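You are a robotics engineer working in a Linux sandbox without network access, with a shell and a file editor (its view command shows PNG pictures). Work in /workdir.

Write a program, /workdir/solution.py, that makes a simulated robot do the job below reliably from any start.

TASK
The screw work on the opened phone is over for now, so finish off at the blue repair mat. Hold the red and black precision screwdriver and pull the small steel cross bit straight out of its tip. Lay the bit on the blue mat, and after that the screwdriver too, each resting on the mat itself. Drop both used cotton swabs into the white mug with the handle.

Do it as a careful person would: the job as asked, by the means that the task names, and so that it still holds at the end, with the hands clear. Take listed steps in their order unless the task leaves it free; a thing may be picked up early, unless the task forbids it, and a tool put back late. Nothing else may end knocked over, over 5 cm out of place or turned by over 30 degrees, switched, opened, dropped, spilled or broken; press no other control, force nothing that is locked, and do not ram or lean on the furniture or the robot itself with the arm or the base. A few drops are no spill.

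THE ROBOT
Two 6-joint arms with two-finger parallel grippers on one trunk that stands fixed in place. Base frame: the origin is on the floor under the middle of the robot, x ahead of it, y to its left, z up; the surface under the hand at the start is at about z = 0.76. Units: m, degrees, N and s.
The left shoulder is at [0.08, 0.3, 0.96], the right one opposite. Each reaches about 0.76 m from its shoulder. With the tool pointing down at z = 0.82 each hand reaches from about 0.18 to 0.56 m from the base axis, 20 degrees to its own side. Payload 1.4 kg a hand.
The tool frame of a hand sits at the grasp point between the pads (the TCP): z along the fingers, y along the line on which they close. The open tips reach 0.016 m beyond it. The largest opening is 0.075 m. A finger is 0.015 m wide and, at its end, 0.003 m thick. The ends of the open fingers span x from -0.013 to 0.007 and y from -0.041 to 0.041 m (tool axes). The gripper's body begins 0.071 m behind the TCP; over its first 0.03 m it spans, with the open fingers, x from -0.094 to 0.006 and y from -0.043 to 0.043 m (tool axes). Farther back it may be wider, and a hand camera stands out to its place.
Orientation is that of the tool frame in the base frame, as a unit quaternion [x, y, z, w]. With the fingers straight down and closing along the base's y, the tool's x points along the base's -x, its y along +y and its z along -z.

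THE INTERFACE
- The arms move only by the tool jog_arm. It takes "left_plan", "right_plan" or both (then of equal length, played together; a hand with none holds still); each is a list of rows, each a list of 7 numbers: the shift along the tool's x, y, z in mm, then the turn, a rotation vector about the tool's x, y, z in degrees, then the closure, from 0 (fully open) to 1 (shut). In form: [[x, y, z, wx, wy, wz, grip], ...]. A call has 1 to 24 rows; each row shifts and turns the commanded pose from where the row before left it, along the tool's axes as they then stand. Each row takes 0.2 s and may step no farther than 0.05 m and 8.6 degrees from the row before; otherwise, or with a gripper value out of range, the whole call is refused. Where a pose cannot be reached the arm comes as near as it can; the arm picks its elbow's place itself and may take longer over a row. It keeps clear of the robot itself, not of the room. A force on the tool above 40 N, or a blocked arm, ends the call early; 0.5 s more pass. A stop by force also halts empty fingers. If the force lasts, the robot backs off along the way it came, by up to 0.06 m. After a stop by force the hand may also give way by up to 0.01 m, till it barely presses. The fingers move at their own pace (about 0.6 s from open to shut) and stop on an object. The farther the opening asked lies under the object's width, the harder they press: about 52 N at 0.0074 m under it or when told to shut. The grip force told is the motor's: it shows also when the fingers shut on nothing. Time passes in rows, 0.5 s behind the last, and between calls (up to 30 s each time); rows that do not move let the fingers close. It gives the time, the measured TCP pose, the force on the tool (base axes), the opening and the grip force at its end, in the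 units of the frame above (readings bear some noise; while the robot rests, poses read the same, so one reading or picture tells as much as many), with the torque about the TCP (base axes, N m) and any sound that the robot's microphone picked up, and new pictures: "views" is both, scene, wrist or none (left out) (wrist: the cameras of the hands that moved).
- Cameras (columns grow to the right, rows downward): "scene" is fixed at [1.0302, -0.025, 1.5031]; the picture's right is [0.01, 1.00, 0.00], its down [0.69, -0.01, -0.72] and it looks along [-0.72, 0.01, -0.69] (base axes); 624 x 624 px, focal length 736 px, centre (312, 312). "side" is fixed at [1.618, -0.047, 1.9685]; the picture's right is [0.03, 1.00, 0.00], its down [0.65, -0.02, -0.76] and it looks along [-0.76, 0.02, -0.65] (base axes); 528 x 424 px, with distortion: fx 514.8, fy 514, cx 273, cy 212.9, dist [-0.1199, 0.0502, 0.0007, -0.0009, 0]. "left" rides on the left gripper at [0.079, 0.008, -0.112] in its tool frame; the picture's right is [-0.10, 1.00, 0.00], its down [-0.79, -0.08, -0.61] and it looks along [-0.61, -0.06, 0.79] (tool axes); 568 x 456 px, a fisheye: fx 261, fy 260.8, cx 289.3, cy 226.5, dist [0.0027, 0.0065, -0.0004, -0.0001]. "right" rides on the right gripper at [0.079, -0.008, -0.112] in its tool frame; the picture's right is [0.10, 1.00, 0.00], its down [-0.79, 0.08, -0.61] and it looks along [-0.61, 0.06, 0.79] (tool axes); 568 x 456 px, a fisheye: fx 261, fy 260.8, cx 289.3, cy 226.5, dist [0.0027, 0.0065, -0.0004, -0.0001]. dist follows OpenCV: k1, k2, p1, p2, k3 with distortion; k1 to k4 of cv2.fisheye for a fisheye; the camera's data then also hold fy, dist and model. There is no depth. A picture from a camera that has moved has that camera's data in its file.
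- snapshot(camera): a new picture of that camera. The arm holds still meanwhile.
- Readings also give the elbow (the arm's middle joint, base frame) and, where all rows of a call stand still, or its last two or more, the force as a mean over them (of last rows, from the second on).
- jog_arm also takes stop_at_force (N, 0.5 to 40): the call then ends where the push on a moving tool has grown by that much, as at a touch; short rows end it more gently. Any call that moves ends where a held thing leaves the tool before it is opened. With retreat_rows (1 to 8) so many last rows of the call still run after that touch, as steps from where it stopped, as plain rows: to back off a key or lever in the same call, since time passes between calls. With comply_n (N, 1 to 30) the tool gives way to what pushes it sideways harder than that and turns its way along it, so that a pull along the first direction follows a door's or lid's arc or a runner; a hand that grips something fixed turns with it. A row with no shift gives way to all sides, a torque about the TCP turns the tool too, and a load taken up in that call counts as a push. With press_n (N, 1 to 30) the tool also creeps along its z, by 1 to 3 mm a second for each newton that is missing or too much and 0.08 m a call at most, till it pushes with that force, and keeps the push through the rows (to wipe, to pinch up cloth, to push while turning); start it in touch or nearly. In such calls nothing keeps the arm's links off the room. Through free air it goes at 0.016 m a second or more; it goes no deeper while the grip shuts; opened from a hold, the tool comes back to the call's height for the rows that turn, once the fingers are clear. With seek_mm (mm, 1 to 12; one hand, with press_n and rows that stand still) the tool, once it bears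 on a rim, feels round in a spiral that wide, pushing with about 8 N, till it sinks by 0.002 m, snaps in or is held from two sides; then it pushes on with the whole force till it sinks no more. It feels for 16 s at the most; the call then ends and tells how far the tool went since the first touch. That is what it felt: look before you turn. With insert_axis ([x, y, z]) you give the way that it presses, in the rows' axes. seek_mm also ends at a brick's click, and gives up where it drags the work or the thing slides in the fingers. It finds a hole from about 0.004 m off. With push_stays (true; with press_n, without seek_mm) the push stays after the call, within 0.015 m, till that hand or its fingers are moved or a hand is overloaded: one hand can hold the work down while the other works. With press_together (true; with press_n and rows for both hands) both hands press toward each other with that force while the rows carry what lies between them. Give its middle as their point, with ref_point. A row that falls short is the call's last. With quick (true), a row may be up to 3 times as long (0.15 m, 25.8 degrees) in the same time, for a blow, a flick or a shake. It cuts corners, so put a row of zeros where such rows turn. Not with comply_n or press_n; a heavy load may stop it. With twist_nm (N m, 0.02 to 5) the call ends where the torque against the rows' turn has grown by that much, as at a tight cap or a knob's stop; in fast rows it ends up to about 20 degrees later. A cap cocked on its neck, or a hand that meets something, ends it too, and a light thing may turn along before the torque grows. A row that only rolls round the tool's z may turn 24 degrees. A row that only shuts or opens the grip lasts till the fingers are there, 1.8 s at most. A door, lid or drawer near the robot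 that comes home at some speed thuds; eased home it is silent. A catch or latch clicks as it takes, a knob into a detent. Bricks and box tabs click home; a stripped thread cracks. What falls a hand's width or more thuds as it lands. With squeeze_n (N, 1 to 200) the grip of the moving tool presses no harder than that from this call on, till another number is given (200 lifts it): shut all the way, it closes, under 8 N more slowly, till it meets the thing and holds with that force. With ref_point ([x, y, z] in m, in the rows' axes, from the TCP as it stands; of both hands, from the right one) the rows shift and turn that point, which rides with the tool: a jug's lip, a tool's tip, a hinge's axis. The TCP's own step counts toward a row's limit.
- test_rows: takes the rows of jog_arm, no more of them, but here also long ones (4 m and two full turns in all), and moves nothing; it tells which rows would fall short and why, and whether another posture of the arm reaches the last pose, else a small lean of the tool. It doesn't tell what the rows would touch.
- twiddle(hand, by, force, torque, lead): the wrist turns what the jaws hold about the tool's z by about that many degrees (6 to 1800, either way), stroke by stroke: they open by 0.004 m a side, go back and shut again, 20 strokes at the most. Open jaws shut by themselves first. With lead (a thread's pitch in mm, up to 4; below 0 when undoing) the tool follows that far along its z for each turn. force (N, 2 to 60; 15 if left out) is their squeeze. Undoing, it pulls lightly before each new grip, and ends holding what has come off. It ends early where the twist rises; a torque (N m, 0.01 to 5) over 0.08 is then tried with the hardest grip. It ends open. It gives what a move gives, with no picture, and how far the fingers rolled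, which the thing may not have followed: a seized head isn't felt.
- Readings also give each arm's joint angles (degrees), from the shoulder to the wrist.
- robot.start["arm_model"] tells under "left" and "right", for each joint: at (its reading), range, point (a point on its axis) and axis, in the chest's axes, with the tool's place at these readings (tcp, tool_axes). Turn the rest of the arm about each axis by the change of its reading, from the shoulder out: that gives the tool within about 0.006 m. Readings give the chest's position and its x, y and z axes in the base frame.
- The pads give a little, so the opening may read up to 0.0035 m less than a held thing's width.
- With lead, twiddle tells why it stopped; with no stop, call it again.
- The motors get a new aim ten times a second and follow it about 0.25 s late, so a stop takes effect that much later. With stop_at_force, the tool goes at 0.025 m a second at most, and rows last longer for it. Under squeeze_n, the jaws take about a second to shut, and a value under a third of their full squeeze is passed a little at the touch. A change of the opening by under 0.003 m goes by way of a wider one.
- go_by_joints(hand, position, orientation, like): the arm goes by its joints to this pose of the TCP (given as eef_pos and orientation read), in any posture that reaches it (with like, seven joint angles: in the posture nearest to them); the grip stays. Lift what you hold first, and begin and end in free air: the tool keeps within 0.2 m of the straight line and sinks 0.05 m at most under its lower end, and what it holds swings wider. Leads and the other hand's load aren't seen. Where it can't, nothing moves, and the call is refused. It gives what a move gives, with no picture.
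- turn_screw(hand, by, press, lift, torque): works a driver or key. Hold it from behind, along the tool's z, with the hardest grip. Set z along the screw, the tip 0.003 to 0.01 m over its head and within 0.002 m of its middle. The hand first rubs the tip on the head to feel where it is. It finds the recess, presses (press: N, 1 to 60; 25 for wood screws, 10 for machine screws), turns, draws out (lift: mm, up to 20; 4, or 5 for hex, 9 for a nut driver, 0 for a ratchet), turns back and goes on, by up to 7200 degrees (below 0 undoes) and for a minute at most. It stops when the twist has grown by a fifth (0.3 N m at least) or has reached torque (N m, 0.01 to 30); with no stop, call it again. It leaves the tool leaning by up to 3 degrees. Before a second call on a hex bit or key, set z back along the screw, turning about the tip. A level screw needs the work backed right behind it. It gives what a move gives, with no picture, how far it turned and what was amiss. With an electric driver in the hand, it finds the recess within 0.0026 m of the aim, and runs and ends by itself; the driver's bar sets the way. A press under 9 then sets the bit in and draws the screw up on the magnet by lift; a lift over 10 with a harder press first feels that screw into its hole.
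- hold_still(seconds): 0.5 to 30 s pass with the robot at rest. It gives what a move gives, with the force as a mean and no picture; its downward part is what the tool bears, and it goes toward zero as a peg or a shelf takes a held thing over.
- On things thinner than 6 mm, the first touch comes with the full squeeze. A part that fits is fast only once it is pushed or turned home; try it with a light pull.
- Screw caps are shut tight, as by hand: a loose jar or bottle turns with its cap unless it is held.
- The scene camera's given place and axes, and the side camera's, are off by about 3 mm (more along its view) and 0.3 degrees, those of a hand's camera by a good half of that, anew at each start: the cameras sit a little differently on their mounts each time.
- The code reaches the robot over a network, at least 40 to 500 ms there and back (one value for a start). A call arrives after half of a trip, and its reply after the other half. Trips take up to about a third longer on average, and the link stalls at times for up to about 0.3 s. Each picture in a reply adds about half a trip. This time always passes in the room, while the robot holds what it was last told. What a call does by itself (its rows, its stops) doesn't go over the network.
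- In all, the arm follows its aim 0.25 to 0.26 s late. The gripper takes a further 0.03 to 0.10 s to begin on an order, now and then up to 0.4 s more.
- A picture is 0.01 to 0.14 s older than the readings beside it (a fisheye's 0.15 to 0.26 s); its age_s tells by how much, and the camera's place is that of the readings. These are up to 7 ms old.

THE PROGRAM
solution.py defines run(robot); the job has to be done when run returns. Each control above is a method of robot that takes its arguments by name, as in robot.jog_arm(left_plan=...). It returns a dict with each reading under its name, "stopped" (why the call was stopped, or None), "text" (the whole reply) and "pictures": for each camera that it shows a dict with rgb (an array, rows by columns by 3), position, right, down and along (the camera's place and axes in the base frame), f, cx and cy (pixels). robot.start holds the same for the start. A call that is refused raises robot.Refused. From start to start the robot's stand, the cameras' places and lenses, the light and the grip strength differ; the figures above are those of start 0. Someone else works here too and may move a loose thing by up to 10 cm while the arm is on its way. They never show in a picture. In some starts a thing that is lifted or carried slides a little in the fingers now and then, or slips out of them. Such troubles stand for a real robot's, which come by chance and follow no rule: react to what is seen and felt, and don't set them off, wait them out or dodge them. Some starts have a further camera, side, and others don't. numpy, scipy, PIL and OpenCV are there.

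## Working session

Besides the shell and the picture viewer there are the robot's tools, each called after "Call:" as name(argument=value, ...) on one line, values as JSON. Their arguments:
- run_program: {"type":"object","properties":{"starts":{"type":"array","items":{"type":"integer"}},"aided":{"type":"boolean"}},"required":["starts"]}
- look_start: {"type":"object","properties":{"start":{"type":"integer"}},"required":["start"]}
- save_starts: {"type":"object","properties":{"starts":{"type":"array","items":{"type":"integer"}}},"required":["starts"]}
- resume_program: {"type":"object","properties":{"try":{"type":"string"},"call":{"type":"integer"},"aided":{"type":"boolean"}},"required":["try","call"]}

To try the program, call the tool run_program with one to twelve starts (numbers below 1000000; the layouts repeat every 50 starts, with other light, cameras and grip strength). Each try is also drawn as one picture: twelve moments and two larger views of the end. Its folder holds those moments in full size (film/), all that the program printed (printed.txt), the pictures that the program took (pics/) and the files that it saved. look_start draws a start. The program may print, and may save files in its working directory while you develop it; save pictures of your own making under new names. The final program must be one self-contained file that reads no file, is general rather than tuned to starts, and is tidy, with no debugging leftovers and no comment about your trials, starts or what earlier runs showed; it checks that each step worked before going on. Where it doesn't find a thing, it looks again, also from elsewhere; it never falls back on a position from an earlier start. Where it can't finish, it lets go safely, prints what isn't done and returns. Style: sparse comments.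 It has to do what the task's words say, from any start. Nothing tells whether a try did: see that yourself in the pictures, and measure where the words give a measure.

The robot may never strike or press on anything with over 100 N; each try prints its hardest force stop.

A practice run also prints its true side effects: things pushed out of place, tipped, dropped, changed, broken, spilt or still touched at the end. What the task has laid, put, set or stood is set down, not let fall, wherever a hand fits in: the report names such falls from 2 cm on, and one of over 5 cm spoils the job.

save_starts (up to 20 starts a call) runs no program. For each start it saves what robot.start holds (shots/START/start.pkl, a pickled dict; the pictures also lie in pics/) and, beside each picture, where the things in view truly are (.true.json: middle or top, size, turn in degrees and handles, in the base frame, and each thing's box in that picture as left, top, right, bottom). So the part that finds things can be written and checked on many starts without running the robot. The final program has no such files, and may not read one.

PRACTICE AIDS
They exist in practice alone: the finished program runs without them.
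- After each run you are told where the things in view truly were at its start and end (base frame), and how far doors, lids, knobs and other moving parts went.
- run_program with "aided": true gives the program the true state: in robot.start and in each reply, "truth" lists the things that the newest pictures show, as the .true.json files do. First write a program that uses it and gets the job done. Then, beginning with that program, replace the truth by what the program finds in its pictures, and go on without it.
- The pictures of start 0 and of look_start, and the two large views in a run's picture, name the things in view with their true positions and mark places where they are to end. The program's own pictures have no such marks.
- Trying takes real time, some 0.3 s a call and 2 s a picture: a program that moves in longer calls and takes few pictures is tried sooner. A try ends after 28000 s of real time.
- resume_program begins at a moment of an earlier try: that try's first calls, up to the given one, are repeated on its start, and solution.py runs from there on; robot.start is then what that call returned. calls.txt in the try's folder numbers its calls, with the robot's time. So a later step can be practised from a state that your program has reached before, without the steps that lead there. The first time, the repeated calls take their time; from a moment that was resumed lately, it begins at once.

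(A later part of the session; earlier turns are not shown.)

```bash
cd /workdir && cat src/b_see.py
```

```text
# ---------------------------------------------------------------- finding things

class Rod(NamedTuple):
    centre: np.ndarray
    axis: np.ndarray
    length: float = 0.0

    def at(self, distance):
        return self.centre + np.multiply.outer(distance, self.axis)

    def distance(self, points):
        nearest = np.clip((points - self.centre) @ self.axis, -self.length / 2, self.length / 2)
        return np.linalg.norm(self.at(nearest) - points, axis=-1)

    def into(self, tcp, axes):
        return Rod((self.centre - tcp) @ axes, self.axis @ axes, self.length)

    def out_of(self, tcp, axes):
        return Rod(tcp + axes @ self.centre, axes @ self.axis, self.length)


class Trace(NamedTuple):
    rod: Rod
    width: float
    whiteness: float
    tint: float
    plain_ground: float


def ramp(value, low, high):
    return np.clip((value - low) / (high - low), 0, 1)


def redness(rgb):
    r, g, b = np.moveaxis(rgb, -1, 0)
    return (r - g - np.maximum(g - b, 0)) / (r + g + 20)


def paleness(rgb):
    return (rgb.min(-1) + 10) / (rgb.max(-1) + 10)


# The screwdriver's radius along its axis, in mm from the middle of its body toward the bit.
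PROFILE = np.array([(-55, 7.5), (-45, 8.3), (-35, 8), (-10, 6.8), (12, 5.7), (26, 7.8), (30.5, 7),
                    (31, 4.8), (42, 4.8), (43, 4), (51, 3.9), (54, 3.1)]).T * MM
CAP_END, COLLAR, CHUCK_END, BIT_END = -76 * MM, 22 * MM, 54 * MM, 72 * MM
HANDLE_RADIUS = 8.5 * MM


def screwdriver_likeness(view, centres, axes):
    """How well the front half and the rear half show for each of these poses, 0 to 1."""
    across = unit(np.cross(axes, view.place - centres))
    facing = np.cross(across, axes)

    def patch(alongs, acrosses, height):
        s, t = (grid.reshape(-1, 1, 1) * MM for grid in np.meshgrid(alongs, acrosses))
        return view.colours(centres + s * axes + t * across + height * MM * facing)

    def red(*where):
        return ramp(redness(patch(*where)), 0.08, 0.45).mean(0)

    def dark(*where):
        return ramp(patch(*where).max(-1), 170, 50).mean(0)

    def clear(alongs, distance):
        rgb = patch(alongs, (-distance, distance), 0)
        return np.maximum(ramp(rgb[..., 1], 25, 75), ramp(blueness(rgb), 0.2, 0.45)).mean(0)

    front = red((18, 22, 27), (-4, 0, 4), 5) * dark((33, 42, 52), (-1, 1), 3) * clear((40, 46, 52), 7)
    rear = red((-51, -45, -39), (-5, 0, 5), 6) * dark((-69, -62), (-5, 5), 5) * clear((-45, -10, 22), 13)
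    return front, rear


def screwdriver_edges(view, rod):
    """Points on the outline and on the red parts' ends, with directions along and off the edge."""
    across = unit(np.cross(rod.axis, view.place - rod.centre))
    facing = np.cross(across, rod.axis)
    edges = [(s, side * across, rod.axis, side * across)
             for s in (*range(-52, 12, 6), *range(13, 30, 3), 33, 36, 39, 45, 48, 51) for side in (-1, 1)]
    rings = [(s, np.cos(a) * facing + np.sin(a) * across, np.cos(a) * across - np.sin(a) * facing, way * rod.axis)
             for s, way in ((-55, -1), (-35, 1), (15, -1), (30.5, 1)) for a in np.arange(-50, 51, 25) * DEG]
    s, radial, along, outward = map(np.array, zip(*edges, *rings))
    points = rod.at(s * MM) + radial * np.interp(s * MM, *PROFILE)[:, None]
    return points, along, outward, np.arange(len(s)) >= len(edges)


def fit_screwdriver(views, guess, frame, shift_sd, turn_sd):
    """Refine a pose by the edges; the guess is trusted as far as told along the frame's axes."""
    def posed(x):
        return Rod(guess.centre + frame @ (x[:3] * shift_sd), rot(frame @ (x[3:] * turn_sd)) @ guess.axis)

    def matches(view, x, reach):
        points, along, outward, ring = screwdriver_edges(view, posed(x))
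        pixels, normal, scale = view.normals(points, along, outward)
        reach = np.ceil(2 * reach * np.median(scale)) / 2
        offsets = np.arange(-reach - 1, reach + 1.1, 0.5)
        rgb = sample(view.rgb, pixels[:, None] + normal[:, None] * offsets[:, None])
        tone = np.where(ring[:, None], rgb[..., 1] - rgb[..., 0], rgb[..., 1])
        rows, columns = peaks(tone[:, 4:] - tone[:, :-4], 12)
        return view, rows, normal[rows], pixels[rows] + normal[rows] * (columns / 2 - reach)[:, None]

    def misfit(x, found, spread):
        errors = [((view.project(screwdriver_edges(view, posed(x))[0][rows]) - pixels) * normal).sum(1)
                  for view, rows, normal, pixels in found]
        return np.r_[soften(np.concatenate(errors) / spread), x]

    x = np.zeros(6)
    for reach, spread in ((3, 1.5), (2, 1), (1.5, 0.7)):
        found = [matches(view, x, reach) for view in views]
        x = least_squares(misfit, x, args=(found, spread), xtol=1e-3).x
    return posed(x), int((abs(misfit(x, found, spread)[:-6]) < 0.85).sum())


def find_screwdriver(views, middle, reach, least=0.2):
    """The screwdriver, if it lies within reach of this point."""
    plan = Plan(at_height(middle, FLOOR_Z + HANDLE_RADIUS + MM), (reach, reach), 3 * MM)
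    cells = plan.points.reshape(-1, 3)
    votes = sum(ramp(redness(view.colours(cells)), 0.15, 0.5) for view in views)
    turns = np.array([level(angle) for angle in np.arange(0, 360, 3) * DEG])
    collars = cells[np.argsort(-votes)[:400]]
    axes = np.tile(turns, (len(collars), 1))
    centres = np.repeat(collars, len(turns), 0) - COLLAR * axes
    scores = np.array([np.prod(screwdriver_likeness(view, centres, axes), 0) for view in views])
    best = scores.sum(0).argmax()
    views = [view for view, score in zip(views, scores[:, best]) if score > least]
    if not views:
        return None
    views = [min(views, key=lambda view: norm(view.place - centres[best]) / view.focal[0])]
    guess = Rod(centres[best], axes[best])
    fits = [fit_screwdriver(views, rod, np.eye(3), np.array([4, 4, 1.5]) * MM, np.array([2, 2, 4]) * DEG)
            for rod in (guess, Rod(guess.at(-24 * MM), -guess.axis))]
    return max(fits, key=lambda fit: fit[1])[0]


def find_held_screwdriver(views, held, tcp, axes):
    """The screwdriver between these fingers, where it may have slid or swung a little."""
    slide, sink, swing = (grid.ravel() for grid in np.meshgrid(
        np.arange(-20, 21, 2) * MM, np.arange(-8, 9, 2) * MM, np.arange(-36, 37, 2) * DEG))
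    directions = Rotation.from_euler("y", swing[:, None]).apply(held.axis)
    grip = held.at(-held.centre @ held.axis)
    centres = grip + np.outer(sink, UP) + (held.centre @ held.axis + slide)[:, None] * directions
    centres, directions = tcp + centres @ axes.T, directions @ axes.T
    score = sum(np.sum(screwdriver_likeness(view, centres, directions), 0) for view in views)
    best = np.argmax(score - 3 * abs(slide) - 8 * abs(sink) - 0.2 * abs(swing))
    if score[best] < 0.3:
        return None
    return fit_screwdriver(views, Rod(centres[best], directions[best]), axes,
                           np.array([3, 1.5, 3]) * MM, np.array([2, 3, 2]) * DEG)[0]


def chuck_is_empty(views, screwdriver):
    """Whether the mat shows where the bit's shank would be."""
    shank = screwdriver.at(CHUCK_END + np.array([4, 6, 8]) * MM)
    for view in views:
        across = unit(np.cross(screwdriver.axis, view.place - shank[0]))
        points = shank[:, None] + np.outer(np.arange(-2, 3) * MM, across)
        if blueness(view.colours(points)).min() > 0.35:
            return True
    return False


MUG_RADIUS, MUG_HEIGHT = 39 * MM, 95 * MM


def mug_likeness(view, feet):
    """How well a pale, upright cylinder of the mug's size shows on each of these spots."""
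    away = unit((feet - view.place) * [1, 1, 0])[:, None]
    across = np.cross(UP, away)
    arc, wall = np.linspace(-70, 70, 7), np.linspace(0.2, 0.95, 7)
    turn = np.r_[[90] * 7, [-90] * 7, arc + 180 * (view.place[2] < DESK_Z + MUG_HEIGHT), arc[1::2] + 180]
    rise = np.r_[wall, wall, [1] * 7, [0] * 3][:, None] * MUG_HEIGHT
    radial = np.sin(turn * DEG)[:, None] * across + np.cos(turn * DEG)[:, None] * away
    points = feet[:, None] + MUG_RADIUS * radial + rise * UP
    along = np.where(np.arange(len(turn))[:, None] < 14, UP, np.cross(UP, radial))
    outward = unit(np.cross(along, points - view.place))
    outward *= np.sign((outward * (points - feet[:, None] - MUG_HEIGHT / 2 * UP)).sum(-1, keepdims=True))
    inner, outer = (view.colours(points + side * 5 * MM * outward) for side in (-1, 1))
    contrast = np.linalg.norm(np.log((inner + 15) / (outer + 15)), axis=-1)

    def white(rgb, weight=1.0):
        in_picture = np.where(rgb.any(-1), 1, 0.3)
        return (weight * ramp(paleness(rgb), 0.42, 0.58) * ramp(rgb.min(-1), 35, 70)).sum(1) / in_picture.sum(1)

    body = view.colours(feet[:, None] + rise[:14] * UP + 0.4 * MUG_RADIUS * radial[:, :14])
    return white(inner, ramp(contrast, 0.05, 0.7)) * white(body)


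def find_mug(views, mat, middle, reach):
    """The middle of the mug's rim, if it stands within reach of this point, off the work field."""
    for half, cell in ((reach, 7 * MM), (12 * MM, 2 * MM)):
        feet = Plan(at_height(middle, DESK_Z), (half, half), cell).points.reshape(-1, 3)
        feet = feet[~mat.inside(feet, MAT_POCKETS[:1])]
        scores = np.array([mug_likeness(view, feet) for view in views])
        best = (scores ** 1.5).sum(0).argmax()
        middle = feet[best]
    return middle + MUG_HEIGHT * UP if scores[:, best].max() > 0.45 else None


def thinness(rgb, gap):
    """How much paler each cell is than the ground, mat or wood, a gap of columns to both sides."""
    def flank(tone):
        return np.maximum(np.roll(tone, gap, 1), np.roll(tone, -gap, 1))

    pale, hue, bright = paleness(rgb), blueness(rgb), rgb[..., 0] + rgb[..., 2] + 20
    lengthwise = np.ones((15, 1), np.uint8)
    crossing = flank((cv2.dilate(hue, lengthwise) > 0.3) & (cv2.erode(hue, lengthwise) < -0.2))
    on_one_ground = (pale - flank(pale)) * (flank(pale) < 0.58) * (flank(hue) * flank(-hue) < 0)
    return np.where(crossing, 0.92 - flank(bright) / bright, on_one_ground)


def trace_rod(view, rod):
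    """Follow a thin, pale thing to both of its ends."""
    along, across = np.arange(-80, 80.1) * MM, np.arange(-9, 9.1, 0.5) * MM
    for _ in range(3):
        side = np.cross(UP, rod.axis)
        rgb = view.colours(rod.at(along)[:, None] + across[:, None] * side)
        ridge = ndimage.gaussian_filter(thinness(rgb, 9)[:, 9:-9], 1.2)
        labels, _ = ndimage.label(ndimage.binary_closing(ridge[:, 4:-4].max(1) > 0.1, iterations=2))
        near = labels[72:89][labels[72:89] > 0]
        if not len(near):
            return None
        rows = np.flatnonzero(labels == np.bincount(near).argmax())
        if len(rows) < 12:
            return None
        weight = np.maximum(ridge[rows] - 0.5 * ridge[rows].max(1, keepdims=True), 1e-6)
        offset = weight @ across[9:-9] / weight.sum(1)
        slope, shift = theilslopes(offset, along[rows] - along[rows].mean(), method="joint")[:2]
        rod = Rod(rod.at(along[rows].mean()) + shift * side, unit(rod.axis + slope * side), len(rows) * MM)
    section = np.median(rgb[rows].min(-1), 0)
    section -= max(section[:6].mean(), section[-6:].mean())
    flanks, core = rgb[rows][:, [6, -7]], rgb[rows, len(across) // 2]
    plain = (abs(blueness(flanks).mean(1)) > 0.25) & (flanks[..., 1].min(1) > 30)
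    return Trace(rod, width=(section > section.max() / 2).sum() * 0.5 * MM,
                 whiteness=section.max() / (np.median(flanks.max(-1)) + 20),
                 tint=np.median(blueness(core) * np.sign(blueness(flanks[:, 0]))), plain_ground=plain.mean())


def find_rods(view, middle, reach):
    """All thin, pale things that lie within reach of this point."""
    plan = Plan(middle, (reach, reach), MM)
    rgb = view.colours(plan.points)
    steps = np.arange(-reach, reach, MM)
    seeds = []
    for angle in np.arange(0, 180, 7.5) * DEG:
        points = middle + steps[:, None, None] * level(angle) + steps[:, None] * level(angle + np.pi / 2)
        ridge = ramp(thinness(sample(rgb, plan.cells(points)), 4), 0.03, 0.3)
        score = ndimage.uniform_filter(ridge, (19, 1))
        score *= ndimage.minimum_filter(ridge, (15, 1)) > 0.1
        for cell in np.argwhere((score > 0.35) & (score == ndimage.maximum_filter(score, (25, 7)))):
            seeds.append((score[tuple(cell)], Rod(points[tuple(cell)], level(angle))))
    found = []
    for _, seed in sorted(seeds, key=lambda seed: -seed[0]):
        if all(rod.distance(seed.centre) > 4 * MM for rod, *_ in found):
            found += filter(None, [trace_rod(view, seed)])
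    return found


def looks_like_swab(trace):
    return (trace.width < 5.3 * MM and trace.whiteness > 0.36 and -0.1 < trace.tint < 0.24
            and trace.plain_ground > 0.85)


class Room:
    """The free space on the mat."""

    def __init__(self, mat, views):
        self.plan = Plan(at_height(mat.middle, FLOOR_Z + MM), (0.28, 0.28), MM)
        bare = np.zeros(self.plan.points.shape[:2], bool)
        specks = bare.copy()
        for view in views:
            rgb = view.colours(self.plan.points)
            rays = view.place - self.plan.points
            sharp = (rays ** 2).sum(-1) / rays[..., 2] / view.focal[0] < 2.5 * MM
            blue = sharp & (blueness(rgb) > 0.3) & (rgb[..., 1] > 0.6 * rgb[..., 2])
            pale = ndimage.white_tophat(rgb[..., 0], 9) > 0.22 * rgb[..., 2] + 5
            specks |= pale & ndimage.binary_closing(blue, iterations=4)
            bare |= blue
        flat = mat.height(self.plan.points) == FLOOR_Z
        self.to_things, self.to_ridges = (
            np.float32(ndimage.distance_transform_edt(free) * MM) for free in (bare & ~specks, flat))

    def occupy(self, rod):
        self.to_things = np.minimum(self.to_things, np.float32(rod.distance(self.plan.points) - 3 * MM))

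    def at(self, points):
        """Distances to the nearest thing and to the nearest ridge."""
        cells = self.plan.cells(points)
        return sample(self.to_things, cells), sample(self.to_ridges, cells)

    def spots(self, least):
        return self.plan.points[::6, ::6][self.to_things[::6, ::6] > least]
```

```bash
cd /workdir && sed -n 1,290p src/c_job.py
```

```text
# ---------------------------------------------------------------- the job

THIN_RADIUS = 2.3 * MM
STICK_RADIUS = 1.2 * MM
SWAB_COUNT = 2
SWAB_LENGTH = 72 * MM
BIT_LENGTH = 28 * MM
BIT_GRIP_Z = 9.5 * MM
PRESS = 4.5 * MM

# Fingers, body, motor, camera and wrist of a hand, as boxes in mm along the tool's axes.
HAND_BOXES = (((-12, 6), (-12, 12), (-20, 16)), ((-50, 6), (-55, 55), (-100, -60)),
              ((-94, -50), (-35, 35), (-100, -70)), ((40, 88), (-16, 16), (-122, -102)),
              ((-40, 40), (-40, 40), (-200, -120)))
HAND_POINTS = np.array([point for box in HAND_BOXES
                        for point in product(*(np.linspace(*span, 3) for span in box))]) * MM


def levelling_pitch(held):
    """The hand's pitch at which the rod that it holds lies level."""
    return np.arctan(-held.axis[2] / held.axis[0])


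class Job:
    def __init__(self, robot):
        self.robot = robot
        readings = dict(robot.start)
        self.arms = self.left, self.right = [Arm(robot, name, readings) for name in ("left", "right")]
        self.fixed = {name: View(picture) for name, picture in robot.start["pictures"].items()
                      if name in ("scene", "side")}
        self.mat = self.room = self.mug = self.bit = None
        self.held = {}
        self.bit_allowance = 0.0
        self.swabs_dropped = 0
        self.swab_routes, self.misses = [], []

    # Looking

    def picture(self, camera):
        return View(self.robot.snapshot(camera=camera)["pictures"][camera])

    def look(self, arm):
        return arm.locate(self.picture(arm.name), self.mat)

    def look_from_afar(self):
        for name, last in self.fixed.items():
            view = self.fixed[name] = self.picture(name)
            if last.registered:
                view.place, view.axes, view.registered = last.place, last.axes, True
            elif self.mat:
                self.mat.register(view, self.mat.middle, 0.015, 0.02)
        return list(self.fixed.values())

    def hover(self, arm, ahead, aside, height, pitch=15):
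        """Hold a hand over the mat, ahead of its middle and to the arm's own side."""
        tcp = self.mat.middle + [ahead, aside * arm.side, height]
        for lean in range(pitch, 76, 15):
            axes = tool_axes(bearing(tcp - arm.shoulder), lean * DEG)
            if arm.chain.strain(tcp, axes) < 8 and self.gap_to_mug(tcp, axes) > 40 * MM:
                arm.travel(tcp, axes)
                return

    def lookouts(self, arm, places):
        for place in places:
            self.hover(arm, *place)
            yield self.look(arm)

    def stand_aside(self, arm):
        self.hover(arm, -0.05, 0.21, 0.18)

    def search_for_mug(self, views):
        return find_mug(views, self.mat, self.mat.middle + [0.25, 0, 0], 0.3)

    def survey(self):
        pictures = self.robot.start["pictures"]
        views = list(self.fixed.values()) + [View(pictures[arm.name]) for arm in self.arms]
        self.mat = Mat.find(views[:1])
        if self.mat:
            for arm, view in zip(self.arms, views[-2:]):
                arm.locate(view, self.mat)
        for arm in self.arms:
            arm.move(*arm.rest, roughly=True)
        views = self.look_from_afar()
        if not self.mat:
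            views += [self.picture(arm.name) for arm in self.arms]
            self.mat = next(filter(None, (Mat.find(views[k:] + views[:k]) for k in range(len(views)))), None)
            if not self.mat:
                raise Trouble("the mat is not to be seen")
            views = self.look_from_afar()
        for arm, places in ((self.left, [(0, 0.13, 0.17), (-0.02, 0.135, 0.07)]),
                            (self.right, [(-0.04, 0.13, 0.09)])):
            arm.closure = 0.55
            views += self.lookouts(arm, places)
        self.room = Room(self.mat, [view for view in views if view.registered])
        self.mug = self.search_for_mug(views)

    # Choosing poses

    def gap_to_mug(self, tcp, axes):
        if self.mug is None:
            return np.inf
        offsets = tcp + HAND_POINTS @ axes.T - self.mug
        beside = np.hypot(offsets[:, 0], offsets[:, 1]) - MUG_RADIUS
        return beside[offsets[:, 2] < 12 * MM].min(initial=np.inf)

    def lowered(self, point, axes, in_hand, opening, clearance):
        """The TCP that brings a point of the hand to this one, as far as the fingertips allow."""
        tcp = point - axes @ in_hand
        spread = np.outer([-1, 1], opening / 2 + np.array([-1, 4]) * MM).ravel()
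        tips = tcp + np.array(list(product((TIP_BACK, TIP_FRONT), spread, [TIP_Z]))) @ axes.T
        return tcp + UP * max(0, clearance + (self.mat.height(tips) - tips[:, 2]).max())

    def choose(self, arm, options):
        """The cheapest of these (cost, tcp, axes, ...) that is in reach and clear of the mug."""
        gaps = [self.gap_to_mug(*option[1:3]) for option in options]
        costs = [option[0] + 2 * max(0, 45 - gap / MM) for option, gap in zip(options, gaps)]
        best, lowest = None, np.inf
        for k in np.argsort(costs)[:500]:
            if costs[k] < lowest and gaps[k] > 8 * MM:
                cost = costs[k] + 2 * arm.chain.strain(*options[k][1:3])
                if cost < lowest:
                    best, lowest = options[k][1:], cost
        if best is None:
            raise Trouble(f"the {arm.name} hand has no clear way there")
        return best

    # Taking and laying

    def take(self, arm, rod, plan, track, force):
        """Close in on a lying rod, following it in the hand's camera, and grip it."""
        views = []
        for height in (56 * MM, 24 * MM):
            for _ in range(3):
                tcp, axes, opening = plan(arm, rod)
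                arm.closure = 1 - opening / FULL_OPENING
                arm.travel(tcp + height * UP, axes)
                views.append(self.look(arm))
                before, rod = rod, track(views, rod)
                if rod is None:
                    raise Trouble("it is no longer where it was seen")
                if norm(rod.centre - before.centre) < 15 * MM and rod.axis @ before.axis > 0.97:
                    break
                del views[:-1]
        tcp, axes, opening = plan(arm, rod)
        if norm(rotvec(axes @ arm.pose()[1].T)) > 8 * DEG or norm((tcp - arm.pose()[0])[:2]) > 8 * MM:
            arm.travel(tcp + height * UP, axes)
        arm.closure = 1 - opening / FULL_OPENING
        arm.move(tcp + 9 * MM * UP, axes, step=7 * MM)
        arm.settle(tcp + 9 * MM * UP, (3, 1.3, 2.5))
        arm.move(tcp, axes, step=4 * MM, touching=True)
        arm.shut(force)
        if not arm.holding:
            self.misses.append(tcp)
            raise Trouble("the fingers shut on nothing")
        held = rod.into(*arm.pose())
        self.held[arm] = Rod(held.centre * [1, 0, 1], unit(held.axis * [1, 0, 1]), rod.length)
        return rod

    def plan_handle_grip(self, arm, screwdriver):
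        options, opening = [], 32 * MM
        for way, pitch, roll, skew in product((1, -1), (-10, 0, 15, 30), (-8, 0, 8), (-12, -6, 0, 6, 12)):
            axes = tool_axes(bearing(-way * screwdriver.axis) + skew * DEG, pitch * DEG, roll * DEG)
            tcp = self.lowered(screwdriver.at(-15 * MM), axes, [0, 0, 8 * MM], opening, 0.5 * MM)
            options.append((40 * (way < 0) + abs(pitch) + 2 * abs(roll) + abs(skew), tcp, axes, opening))
        return self.choose(arm, options)

    def plan_thin_grip(self, arm, rod):
        options = []
        shifts = [shift for shift in np.arange(-18, 19, 6) * MM if abs(shift) < max(rod.length / 2 - 15 * MM, MM)]
        for way, pitch, skew, shift in product((1, -1), (0, 10, 20, 30, 40), (-30, -15, 0, 15, 30), shifts):
            axes = tool_axes(bearing(way * rod.axis) + skew * DEG, pitch * DEG)
            opening = (13 + abs(skew) / 4) * MM
            point = at_height(rod.at(shift), DESK_Z - 5 * MM)
            tcp = self.lowered(point, axes, [2 * MM, 0, TIP_Z], opening, -PRESS)
            too_high = (tcp + axes @ [TIP_FRONT, 0, TIP_Z])[2] + PRESS + 1.5 * MM - rod.at(shift)[2]
            cost = abs(pitch - 12) + 1.5 * abs(skew) + (abs(shift) + 25 * max(0, too_high)) / MM
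            cost += sum(30 * (norm(tcp - miss) < 8 * MM) for miss in self.misses)
            options.append((cost, tcp, axes, opening))
        return self.choose(arm, options)

    def track_screwdriver(self, views, screwdriver):
        found = find_screwdriver(views[-1:], screwdriver.centre, 0.14)
        if found is None or len(views) == 1 or norm(found.centre - screwdriver.centre) > 6 * MM:
            return found
        return fit_screwdriver(views, found, np.eye(3), np.full(3, 4 * MM), np.full(3, 4 * DEG))[0]

    def track_thin(self, views, rod):
        trace = trace_rod(views[-1], rod)
        if trace is None or trace.whiteness < 0.15:
            return None
        shift = (rod.centre - trace.rod.centre) @ trace.rod.axis * (trace.rod.length < rod.length - 6 * MM)
        return self.settled(Rod(trace.rod.at(shift), trace.rod.axis, rod.length), views[-1])

    def settled(self, rod, view):
        """A thin rod moved along the line of sight to the height at which it rests."""
        along = np.linspace(-0.45, 0.45, 30) * rod.length
        on_stick = (rod.length > 60 * MM) & (abs(along) < 22 * MM)
        ground = self.mat.height(rod.at(along)) + np.where(on_stick, STICK_RADIUS, THIN_RADIUS)
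        slopes = np.linspace(-0.12, 0.12, 25)
        heights = (ground - np.outer(slopes, along)).max(1) + 1e-4 * abs(slopes)
        ends = rod.at(along[[0, -1]]) - view.place
        levels = heights.min() + slopes[heights.argmin()] * along[[0, -1]]
        ends = view.place + ends * ((levels - view.place[2]) / ends[:, 2])[:, None]
        return Rod(ends.mean(0), unit(ends[1] - ends[0]), rod.length)

    def lay(self, arm, span, radius, least, leans=(0,), avoid=()):
        """Set the held rod down on a free part of the mat; span is its extent from its centre."""
        held = self.held[arm]
        now = held.out_of(*arm.pose())
        spots = self.room.spots(least)
        options = []
        for heading, lean in product(np.arange(-105, 106, 7.5), leans):
            axes = tool_axes(heading * DEG, levelling_pitch(held) + lean * DEG)
            axis = axes @ held.axis
            points = spots[:, None] + np.outer(np.linspace(*span, 27), axis)
            things, ridges = (distance.min(1) for distance in self.room.at(points))
            costs = (0.08 * np.linalg.norm(spots - now.centre, axis=1) - np.minimum(things, least + 12 * MM)
                     - 0.7 * np.minimum(ridges, 12 * MM)) / MM + 4 * (1 - axis @ now.axis)
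            for box in avoid:
                costs += 10 * self.mat.inside(points, [box], -4 * MM).any(1)
            for k in sorted(np.flatnonzero(things > least), key=costs.__getitem__)[:12]:
                centre = at_height(spots[k], self.mat.height(points[k]).max() + radius)
                tcp = self.lowered(centre, axes, held.centre, 2 * radius, 0)
                options.append((costs[k] + lean / 3, tcp, axes))
        tcp, axes = self.choose(arm, options)
        arm.move(tcp + 22 * MM * UP, axes, step=0.02, roughly=True)
        self.look(arm)
        arm.move(tcp + 6 * MM * UP, axes, step=8 * MM)
        arm.settle(tcp + 6 * MM * UP, (4, 3, 2))
        arm.move(tcp - MM * UP, axes, step=3.5 * MM, touching=True)
        laid = held.out_of(*arm.pose())
        arm.open(arm.opening + 4 * MM)
        arm.open(arm.opening + 5 * MM)
        arm.rise(tcp[2] + 15 * MM, step=5 * MM)
        arm.rise(tcp[2] + 55 * MM)
        return laid

    # The steps

    def take_screwdriver(self):
        arm = self.right
        places = [(-0.07, 0.22, 0.15), (0, 0.08, 0.17), (0.04, 0.3, 0.17, 30), (-0.1, 0.1, 0.13)]
        for view in chain([self.look(arm)], self.lookouts(arm, places)):
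            screwdriver = find_screwdriver([view, *self.look_from_afar()], arm.shoulder + [0.3, 0.13, 0], 0.3, 0.3)
            if screwdriver:
                break
        else:
            raise Trouble("the screwdriver is not to be seen")
        self.take(arm, screwdriver, self.plan_handle_grip, self.track_screwdriver, 45)
        if not 10 * MM < arm.opening < 19 * MM:
            arm.open(30 * MM)
            raise Trouble("the fingers did not get the handle alone")
        tcp = arm.pose()[0]
        inward = unit((self.mat.middle - tcp) * [1, 1, 0])
        arm.move(tcp + 9 * MM * UP, step=5 * MM)
        arm.move(tcp + 24 * MM * UP + 40 * MM * inward, step=0.015, roughly=True)

    def pulling_axes(self, axis):
        """The left hand's axes for taking hold of a bit that points this way."""
        outward = -axis * np.sign(self.held[self.right].axis[0])
        tilt = rot(unit(np.cross(outward, UP)) * np.arcsin(outward[2]))
        return tilt @ tool_axes(bearing(outward), 15 * DEG, -45 * DEG)

    def pulling_pose(self, screwdriver):
        axes = self.pulling_axes(screwdriver.axis)
        beyond = (13.3 if screwdriver.axis @ axes[:, 0] > 0 else 10) * MM + self.bit_allowance
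        return screwdriver.at(CHUCK_END + beyond) - BIT_GRIP_Z * axes[:, 2], axes

    def offer_screwdriver(self):
        """Hold the screwdriver low over a free part of the mat, where the left hand reaches its bit."""
        held, spots, options = self.held[self.right], self.room.spots(15 * MM), []
        for heading in np.arange(-60, 31, 15):
            axes = tool_axes(heading * DEG, levelling_pitch(held), 40 * DEG)
            axis = axes @ held.axis
            things = self.room.at(spots[:, None] + np.outer([-0.04, -0.02, 0, 0.015, 0.03, 0.045], axis))[0]
            costs = (0.06 * abs(spots[:, 1] + 0.03) + 0.02 * spots[:, 0]
                     - np.minimum(things.min(1), 28 * MM)) / MM + 0.1 * abs(heading + 15)
            options += [(costs[k], at_height(spots[k], FLOOR_Z + 34 * MM), axes) for k in np.argsort(costs)[:40]]
        for _, chuck, axes in sorted(options, key=lambda option: option[0]):
            tcp = chuck - axes @ held.at(CHUCK_END)
            grip = self.pulling_pose(held.out_of(tcp, axes))
            if all(arm.chain.strain(point, frame) < 7 and self.gap_to_mug(point, frame) > 40 * MM
                   for arm, (point, frame) in ((self.right, (tcp, axes)), (self.left, grip))):
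                self.right.move(tcp, axes, step=0.02)
                return
        raise Trouble("there is no free place where both hands can meet")

    def see_held_screwdriver(self):
```

```bash
cd /workdir && sed -n 290,540p src/c_job.py
```

```text
    def see_held_screwdriver(self):
        views = [self.look(arm) for arm in self.arms]
        pose = self.right.pose()
        screwdriver = find_held_screwdriver(views, self.held[self.right], *pose)
        if not self.right.holding or screwdriver is None:
            raise Trouble("the screwdriver is not in the hand as it should be")
        self.held[self.right] = screwdriver.into(*pose)
        return screwdriver, chuck_is_empty(views, screwdriver)

    def pull_bit(self):
        left = self.left
        if not self.right.holding:
            self.take_screwdriver()
        self.offer_screwdriver()
        self.look(self.right)
        tcp, axes = self.pulling_pose(self.held[self.right].out_of(*self.right.pose()))
        left.closure = 1 - 22 * MM / FULL_OPENING
        left.travel(tcp - 55 * MM * axes[:, 2], axes)
        for back in (18 * MM, 0):
            tcp, axes = self.pulling_pose(self.see_held_screwdriver()[0])
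            left.move(tcp - back * axes[:, 2], axes, step=8 * MM)
            left.settle(tcp - back * axes[:, 2], (1, 1, 2))
        screwdriver, empty = self.see_held_screwdriver()
        bit = Rod(screwdriver.at(BIT_END - BIT_LENGTH / 2), screwdriver.axis, BIT_LENGTH)
        if not empty:
            left.settle(self.pulling_pose(screwdriver)[0], (0.8, 0.7, 1.5))
            left.shut(45)
            if not left.holding or left.opening > 5 * MM:
                self.bit_allowance += 2 * MM if left.holding else -1.5 * MM
                left.open(22 * MM)
                raise Trouble("the fingers missed the bit")
            self.held[left] = bit.into(*left.pose())
            self.draw_bit_out(bit.axis)
        self.bit = bit._replace(centre=bit.at(30 * MM))

    def draw_bit_out(self, axis):
        left = self.left
        for stroke in (34 * MM, 12 * MM, 12 * MM):
            with suppress(Trouble):
                left.move(left.pose()[0] + stroke * axis, step=4 * MM, touching=True)
            screwdriver, empty = self.see_held_screwdriver()
            tcp, axes = left.pose()
            gap = (tcp + BIT_GRIP_Z * axes[:, 2] - screwdriver.at(CHUCK_END)) @ axis
            if empty or left.holding and gap > BIT_LENGTH + 11 * MM:
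                return
            if left.opening < 2.2 * MM:
                break
        left.open(22 * MM)
        raise Trouble("the bit stayed in the screwdriver")

    def find_bit(self):
        """The bit, as the nearest small thing that lies where the mat was bare."""
        offset = self.bit.centre - self.mat.middle
        places = [(offset[0] + 0.02, offset[1] + 0.03, 0.09), (offset[0] + 0.07, offset[1], 0.15, 30)]
        for view in chain([self.look(self.left)], self.lookouts(self.left, places)):
            traces = [trace for trace in find_rods(view, at_height(self.bit.centre, FLOOR_Z + THIN_RADIUS), 0.15)
                      if 16 * MM < trace.rod.length < 40 * MM and trace.whiteness > 0.12
                      and trace.plain_ground > 0.7 and self.room.at(trace.rod.centre)[0] > 3 * MM]
            if traces:
                return min((trace.rod for trace in traces), key=lambda rod: norm(rod.centre - self.bit.centre))
        raise Trouble("the bit is not to be seen on the mat")

    def lay_bit(self):
        left, right = self.left, self.right
        tcp = right.pose()[0]
        short = 0.1 - (self.bit.centre[1] - tcp[1])
        if short > 10 * MM:
            right.move(tcp - [0, short, 0], step=0.015)
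        if left.holding:
            self.bit = self.lay(left, (-BIT_LENGTH / 2, BIT_LENGTH / 2), THIN_RADIUS, 10 * MM,
                                leans=(0, 10), avoid=[MAT_SCREW_GRID])
        self.bit = self.find_bit()
        self.room.occupy(self.bit)

    def lay_screwdriver(self):
        self.hover(self.left, -0.02, 0.135, 0.09)
        if not self.right.holding:
            self.take_screwdriver()
        self.see_held_screwdriver()
        for swab in self.swabs_in(self.look_from_afar()[0]):
            self.room.occupy(swab)
        laid = self.lay(self.right, (CAP_END + 4 * MM, CHUCK_END - 4 * MM), HANDLE_RADIUS, 12 * MM)
        found = find_screwdriver([self.look(self.right)], laid.centre, 0.12)
        if found is None:
            raise Trouble("the screwdriver is not where it was laid")
        if self.room.at(found.at(np.linspace(CAP_END, CHUCK_END, 40)))[0].min() < 5 * MM:
            raise Trouble("the screwdriver does not lie on the mat alone")

    def swabs_in(self, view, shortest=44 * MM):
        """The swabs in a picture, each with its axis toward the freer end."""
        swabs = []
        for trace in find_rods(view, at_height(self.mat.middle + [0.07, 0, 0], FLOOR_Z + THIN_RADIUS), 0.3):
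            rod = trace.rod
            astray = min((route.distance(rod.centre) for route in self.swab_routes), default=np.inf)
            expected = astray < 0.05 or rod.length > 44 * MM and (
                astray < 0.13 or self.mat.inside(rod.centre, [MAT_OUTLINE]))
            if expected and shortest < rod.length < 100 * MM and looks_like_swab(trace):
                beyond = rod.at(np.outer([-1, 1], rod.length / 2 + np.arange(4, 15) * MM))
                rear, front = abs(blueness(view.colours(beyond))).mean(1)
                swabs.append(self.settled(rod._replace(axis=-rod.axis) if rear > front else rod, view))
        return swabs

    def find_swab(self):
        """The swab that lies most in the open, if any is left."""
        self.stand_aside(self.right)
        places = [(0.02, 0.11, 0.13), (0.12, 0.06, 0.17, 30), (0.03, 0, 0.1), (0.2, 0.15, 0.17, 45),
                  (0.1, -0.06, 0.17, 30)]
        views, swabs = [], []
        for view in self.lookouts(self.left, places if self.swabs_dropped < SWAB_COUNT else places[:2]):
            views.append(view)
            swabs = self.swabs_in(view) or self.swabs_in(self.look_from_afar()[0])
            if swabs:
                break
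        if not swabs and self.swabs_dropped < SWAB_COUNT:
            swabs = [piece for view in views for piece in self.swabs_in(view, 26 * MM)]
        if swabs:
            self.swabs_dropped = min(self.swabs_dropped, SWAB_COUNT - 1)
        return max(swabs, key=lambda swab: swab.length, default=None)

    def take_swab(self, swab):
        try:
            arm = self.left
            self.plan_thin_grip(arm, swab)
        except Trouble:
            arm = self.right
            self.stand_aside(self.left)
        goal = swab.centre if self.mug is None else at_height(self.mug, FLOOR_Z)
        self.swab_routes.append(Rod((swab.centre + goal) / 2, unit(goal - swab.centre), norm(goal - swab.centre)))
        swab = self.take(arm, swab, self.plan_thin_grip, self.track_thin, 20)
        (tcp, axes), hidden = arm.pose(), SWAB_LENGTH - swab.length
        if hidden > 5 * MM and self.gap_to_mug(tcp + 0.08 * swab.axis, axes) > 30 * MM:
            # Draw a covered end out at a slope, so that what lies on it slides off and stays.
            pivot, tilt = swab.at(swab.length / 2 - SWAB_LENGTH), rot(np.cross(swab.axis, UP) * 32 * DEG)
            tcp = pivot + tilt @ (tcp - pivot) + 4 * MM * swab.axis
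            arm.move(tcp, tilt @ axes, step=4 * MM, touching=True, roughly=True)
            tcp = tcp + (hidden + 8 * MM) * swab.axis
            arm.move(tcp, step=8 * MM, touching=True, roughly=True)
        arm.move(tcp + 30 * MM * UP, step=0.01, roughly=True)
        return arm

    def see_mug(self, arm):
        """Look for the mug anew, and tell how far it is from where it was last seen."""
        views, last = [self.look(arm), *self.look_from_afar()], self.mug
        found = None if last is None else find_mug(views, self.mat, last, 0.13)
        if found is None:
            found = self.search_for_mug(views)
        if found is None:
            raise Trouble("the mug is not to be seen")
        self.mug = found
        return np.inf if last is None else norm(found - last)

    def over_mug(self, arm, height, pitches):
        """A pose with the fingertips this far above the mug's rim, a little beyond its middle."""
        heading = bearing(self.mug - arm.shoulder)
        frames = [tool_axes(heading, pitch) for pitch in pitches]
        point = self.mug + 7 * MM * level(heading) + height * UP
        return self.choose(arm, [(100 * rank, point - axes @ [3 * MM, 0, 14 * MM], axes)
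                                 for rank, axes in enumerate(frames)])

    def drop_swab(self, arm):
        if self.mug is None:
            self.hover(arm, 0.08, 0.05, 0.19, 45)
            self.see_mug(arm)
        steep = np.minimum(levelling_pitch(self.held[arm]) + np.array([70, 80, 60, 50]) * DEG, 90 * DEG)
        distance = max(norm((arm.pose()[0] - self.mug)[:2]), 0.12)
        aloft = self.mug + distance * unit((arm.pose()[0] - self.mug) * [1, 1, 0]) + 0.085 * UP
        arm.move(aloft, tool_axes(bearing(self.mug - arm.shoulder), 45 * DEG), roughly=True)
        self.see_mug(arm)
        for _ in range(4):
            arm.move(*self.over_mug(arm, 0.08, steep))
            if self.see_mug(arm) > 10 * MM:
                continue
            tcp, axes = self.over_mug(arm, 26 * MM, steep)
            with suppress(Trouble):
                arm.move(tcp, axes, step=0.012)
            if arm.holding and self.see_mug(arm) < 10 * MM:
                arm.open(16 * MM)
            arm.rise(tcp[2] + 50 * MM)
            if not arm.holding:
                self.swabs_dropped += 1
                return
        raise Trouble("the mug is not seen twice in the same place")

    def drop_swabs(self):
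        for _ in range(SWAB_COUNT + 2):
            arm = next((arm for arm in self.arms if arm.holding), None)
            if arm is None:
                swab = self.find_swab()
                if swab is None and self.swabs_dropped >= SWAB_COUNT:
                    return
                if swab is None:
                    raise Trouble("a swab is not to be seen")
                arm = self.take_swab(swab)
            self.drop_swab(arm)
        raise Trouble("a swab is still outside the mug")

    # Running the steps

    def back_off(self):
        """Take empty hands up and out of each other's way."""
        for arm in self.arms:
            if not arm.holding:
                with suppress(Trouble, self.robot.Refused):
                    arm.open(max(arm.opening, 20 * MM))
                    tcp, axes = arm.pose()
                    if tcp[2] < CRUISE_Z - 10 * MM:
                        arm.move(tcp + 20 * MM * (UP - axes[:, 2]), step=0.01, roughly=True)
                    if arm is self.left and self.bit is None:
                        self.hover(arm, -0.02, 0.135, 0.09)

    def let_go(self):
        """Set down whatever a hand still holds."""
        for arm in self.arms:
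            if arm.holding:
                with suppress(Trouble, self.robot.Refused):
                    half = max(self.held[arm].length / 2, -CAP_END * (arm.opening > 8 * MM))
                    self.lay(arm, (-half, half), max(arm.opening / 2, THIN_RADIUS), 5 * MM)

    def attempt(self, step, tries):
        for _ in range(tries):
            try:
                step()
                return True
            except (Trouble, self.robot.Refused) as trouble:
                print(f"{step.__name__}: {trouble}")
                if self.mat:
                    self.back_off()
        return False

    def withdraw(self):
        for arm in self.arms:
            with suppress(Trouble, self.robot.Refused):
                arm.travel(*arm.rest)


def run(robot):
    job = Job(robot)
    done = dict.fromkeys(["pull the bit", "lay the bit", "lay the screwdriver", "drop both swabs"], False)
    if job.attempt(job.survey, 1):
        done["pull the bit"] = job.attempt(job.pull_bit, 8)
        if done["pull the bit"]:
            done["lay the bit"] = job.attempt(job.lay_bit, 4)
        done["lay the screwdriver"] = job.attempt(job.lay_screwdriver, 6)
        job.let_go()
        if not any(arm.holding for arm in job.arms):
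            done["drop both swabs"] = job.attempt(job.drop_swabs, 10)
            job.let_go()
    job.withdraw()
    undone = [step for step, worked in done.items() if not worked]
    print("Not done: " + ", ".join(undone) if undone else "The job is done.")
```

```bash
cd /workdir && cat dev/logwrap.py dev/slip.py dev/t_swab.py ed.py show.py trace.py moved.py tmp/u6.py lib.py
```

```text
import pickle as _pk, time as _tm, traceback as _tb
np.set_printoptions(precision=1, suppress=True, linewidth=200)
class _Log:
    def __init__(s, robot):
        s._r = robot; s.start = robot.start; s.Refused = robot.Refused; s.log = [('start', {}, dict(robot.start))]
    def __getattr__(s, n):
        def f(**k):
            r = getattr(s._r, n)(**k); s.log.append((n, k, r))
            for line in r['text'].split('\n'):
                if any(w in line for w in ('heard','short','stopped')): dbg('NOTE', line[:160])
            return r
        return f
_L = _J = None
_out = []
def _f(x):
    if isinstance(x, Rod): return 'Rod(%s h%.0f s%.0f L%.0f)' % (_f(x.centre), bearing(x.axis)/DEG, np.arcsin(x.axis[2])/DEG, x.length/MM)
    if isinstance(x, np.ndarray) and x.shape == (3,):
        if x[2] > .5 and _J.mat: x = x - at_height(_J.mat.middle, DESK_Z)
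        return '(%.1f %.1f %.1f)' % tuple(x/MM)
    if isinstance(x, tuple): return ' '.join(map(_f, x))
    if isinstance(x, float): return '%.4g' % x
    if isinstance(x, Arm): return x.name
    return str(x)
def dbg(*a):
    _out.append(f'[{len(_L.log)-1}] ' + ' '.join(_f(x) for x in a))
def keep(name, obj):
    _kept.append((len(_L.log)-1, name, obj))
_kept = []
def _wrap(cls, name, after, before=lambda *a, **k: None):
    old = getattr(cls, name)
    def new(*a, **k):
        b = before(*a, **k)
        try: r = old(*a, **k)
        except Exception as e:
            if not getattr(e, 'told', 0): dbg('FAIL', name, str(e)[:90]); e.told = 1
            raise
        after(r, b, *a, **k); return r
    new.__name__ = name; setattr(cls, name, new)
def _lk(v, before, self, *a):
    after = self.pose(); keep('view', (self.name, v.place, v.axes, after, self.opening, v.registered))
    dbg('look', self, 'ok' if v.registered else 'UNREG', 'jump', after[0]-before[0], round(norm(rotvec(after[1]@before[1].T))/DEG, 1), 'mount', self.mount-self.given_mount, len(self.fingertips))
_wrap(Arm, 'locate', _lk, lambda s, *a: s.pose())
_wrap(Arm, 'settle', lambda r, b, s, tcp, *a: dbg('settle', s, b[1], '->', (tcp-s.pose()[0])@s.pose()[1], len(_L.log)-b[0]), lambda s, tcp, *a: (len(_L.log), (tcp-s.pose()[0])@s.pose()[1]))
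_wrap(Arm, 'move', lambda r, b, s, tcp, *a, **k: dbg('move', s, tcp, 'err', s.pose()[0]-tcp, 'F%.0f' % norm(s.readings[s.name+'_contact_force']), 'q', (s.joints()/DEG).round().astype(int), 't', s.readings['clock']))
_wrap(Arm, 'shut', lambda r, b, s, *a: dbg('SHUT', s, s.opening, s.readings[s.name+'_grip_force']))
for _n in 'draw_bit_out track_screwdriver track_thin see_held_screwdriver find_bit find_swab lay take_screwdriver offer_screwdriver pull_bit lay_bit lay_screwdriver take_swab drop_swab drop_swabs'.split():
    _wrap(Job, _n, lambda r, b, *a, n=_n, **k: dbg(n.upper(), r))
_wrap(Job, 'take', lambda r, b, s, arm, *a: dbg('TAKE', r, 'held', s.held[arm]))
_wrap(Job, 'see_mug', lambda r, b, s, *a: dbg('MUG', s.mug, r))
_wrap(Job, 'survey', lambda r, b, s, *a: dbg('SURVEY', s.mat.middle.round(4).tolist(), s.mat.yaw/DEG, 'mug', s.mug))
_wrap(Job, '__init__', lambda r, b, s, *a: globals().update(_J=s))
_run = run
def run(robot):
    global _L
    _L = _Log(robot); t = _tm.process_time()
    try:
        _run(_L)
    except Exception:
        print(_tb.format_exc()[-1200:])
    finally:
        dbg('CPU', _tm.process_time()-t)
        open('dbg.txt', 'w').write('\n'.join(_out)+'\n')
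        _pk.dump((_L.log, _kept), open('log.pkl', 'wb'))

_rng = np.random.default_rng()
_slip = dict(left=0, rows=None, which=lambda arm: True, span=(4, 60))
_play = Arm.play
def _slipping_play(self, poses, **options):
    if options.get('squeeze_n'):
        _play(self, poses, **options)
        if self.holding and _slip['left'] > 0 and _slip['which'](self):
            _slip['rows'], _slip['arm'] = int(_rng.integers(*_slip['span'])), self
        return
    if _slip['rows'] is None or _slip['arm'] is not self or not self.holding:
        return _play(self, poses, **options)
    k = _slip['rows']
    if k >= len(poses):
        _slip['rows'] -= len(poses)
        return _play(self, poses, **options)
    _slip['rows'] = None; _slip['left'] -= 1
    width, rows, last = self.opening, [], self.command
    if k > 18:
        _play(self, poses[:18]); poses, k, last = poses[18:], k - 18, self.command
    poses = list(poses[:k + 3]); poses += [poses[-1]] * (k + 6 - len(poses))
    for i, (tcp, axes) in enumerate(poses):
        row = np.r_[(tcp - last[0]) @ last[1] / MM, rotvec(last[1].T @ axes) / DEG]
        rows.append([*map(float, row), 1.0 if i < k else float(1 - (width + 0.009) / FULL_OPENING)]); last = tcp, axes
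    self.readings.update(self.robot.jog_arm(**{self.name + '_plan': rows})); self.command = last
    self.closure = rows[-1][-1]
    dbg('TESTSLIP', self, self.pose()[0])
    raise Trouble('~')
Arm.play = _slipping_play

def _run(robot):
    global _rng
    _rng = np.random.default_rng(int(robot.start['pictures']['scene']['rgb'].sum()))
    job = Job(robot); job.fixed.pop('side', None)
    job.survey(); _slip.update(left=5, span=(6, 40))
    print(job.attempt(job.drop_swabs, 14), job.swabs_dropped)
    job.withdraw()
def edit(path,*pairs):
    s=open(path).read()
    for p in pairs:
        if len(p)==2:
            assert s.count(p[0])==1,(s.count(p[0]),p[0]);s=s.replace(*p)
        else:
            a=s.index(p[0]);b=s.index(p[1],a) if p[1] else len(s);s=s[:a]+p[2]+s[b:]
    open(path,'w').write(s)
A,B,C='src/a_core.py','src/b_see.py','src/c_job.py'
import sys,pickle,glob;sys.path[:0]=['src','.']
from a_core import *
from mont import mont
def load(run):
    a,_,b=str(run).partition(':');f=glob.glob(f'runs/{int(a):03d}_start'+(b or '*'))[0];return pickle.load(open(f+'/log.pkl','rb'))
if __name__=='__main__':
    log,kept=load(sys.argv[1]);ims=[]
    crop=[int(x) for x in sys.argv[5].split(',')] if len(sys.argv)>5 else None
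    for i in sys.argv[2].split(','):
        for k,p in log[int(i)][2]['pictures'].items():
            im=p['rgb'][...,::-1].copy()
            if crop:im=im[crop[1]:crop[3],crop[0]:crop[2]].copy()
            cv2.putText(im,i+k[0],(2,12),0,.4,(0,255,0));ims.append(im)
    mont(ims,int(sys.argv[3]),'tmp/a.png',float(sys.argv[4]))
def views(run):
    """registered hand views and fixed views of a run with the truth known at that call"""
    log,kept=load(run);K={c:o for c,n,o in kept if n=='view'}
    v0=View(log[0][2]['pictures']['scene']);mat=Mat.find([v0]);truth={};out=[]
    for i,(n,k,r) in enumerate(log):
        seen={}
        for t in r.get('truth',[]): seen.setdefault(t['name'],[]).append(t)
        truth={**truth,**seen}
        for cam,p in r.get('pictures',{}).items():
            v=View(p)
            if cam in('scene','side'): mat.register(v,mat.middle,0.015,0.02)
            elif i in K: v.place,v.axes,v.registered=K[i][1],K[i][2],K[i][5];v.pose=K[i][3];v.opening=K[i][4]
            else: continue
            out.append((i,cam,v,truth))
    off=at_height(mat.middle-truth['silicone repair mat'][0]['centre'],0) if truth else None
    return mat,off,out
from show import *
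log,kept=load(sys.argv[1]);last={}
names=sys.argv[2].split(',') if len(sys.argv)>2 else ['mug','silicone','precision','cross','swab']
for i,(n,k,r) in enumerate(log):
    for t in r.get('truth',[]):
        if not any(w in t['name'] for w in names):continue
        c=np.array(t['centre']);l=last.setdefault(t['name'],[])
        if not any(norm(c-p)<0.0019 for p in (l if 'swab' in t['name'] else l[-1:])):
            l.append(c);print(i,t['name'][-6:],(c*1000).astype(int),t.get('yaw'),t.get('tilt'),end=' | ')
from show import *
"""per aided run: things that moved between start and end, besides the task's"""
for a in sys.argv[1:]:
  for f in sorted(glob.glob(f'runs/{int(a):03d}_*/log.pkl')):
    log,_=pickle.load(open(f,'rb'));first={};mv={};lastsw=[];bit=None
    for i,(n,k,r) in enumerate(log):
        for t in r.get('truth',[]):
            c=np.array(t['centre']);nm=t['name']
            if 'cross bit' in nm: bit=c
            if any(w in nm for w in('swab','precision','cross bit','swivel','pick','cracker')):continue
            d=norm(c-first.setdefault(nm,c))
            if d>.003: mv.setdefault(nm,[i,0]);mv[nm][1]=max(mv[nm][1],round(d*1000))
    print(f[5:-8],len(first),'cams',list(log[0][2]['pictures']),'bit',bit,mv)
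import sys,glob,re
for f in sorted(sum([glob.glob(f'runs/{int(a):03d}_*/dbg.txt') for a in sys.argv[1:]],[])):
    L=open(f).read().split('\n')
    for i,l in enumerate(L):
        if 'SHUT' in l and any('TRACK_THIN' in x for x in L[i-6:i]):
            z=lambda s:re.findall(r'\(([^)]*)\)',s)
            print(f[5:-8],'tgt',z(L[i-1])[0],'| settle',z(L[i-2])[1],'| err',z(L[i-1])[1],'|',l.split('SHUT')[1])
import sys;sys.path[:0]=['.']
from show import *
exec(open('src/b_see.py').read())
import json,time
np.set_printoptions(precision=1,suppress=True,linewidth=200)
def shot(k):
    st=pickle.load(open(f'shots/{k}/start.pkl','rb'));V={c:View(p) for c,p in st['pictures'].items()}
    mat=Mat.find([V['scene']])
    for c in ('scene','side'): mat.register(V[c],mat.middle,0.015,0.02)
    return st,V,mat
def shots():
    S=pickle.load(open('tmp/shots.pkl','rb'))
    for k in list(S):
        V,mat=S.pop(k)
        for v in V.values(): v.rgb=v.rgb.astype(np.float32)
        yield k,V,mat
```

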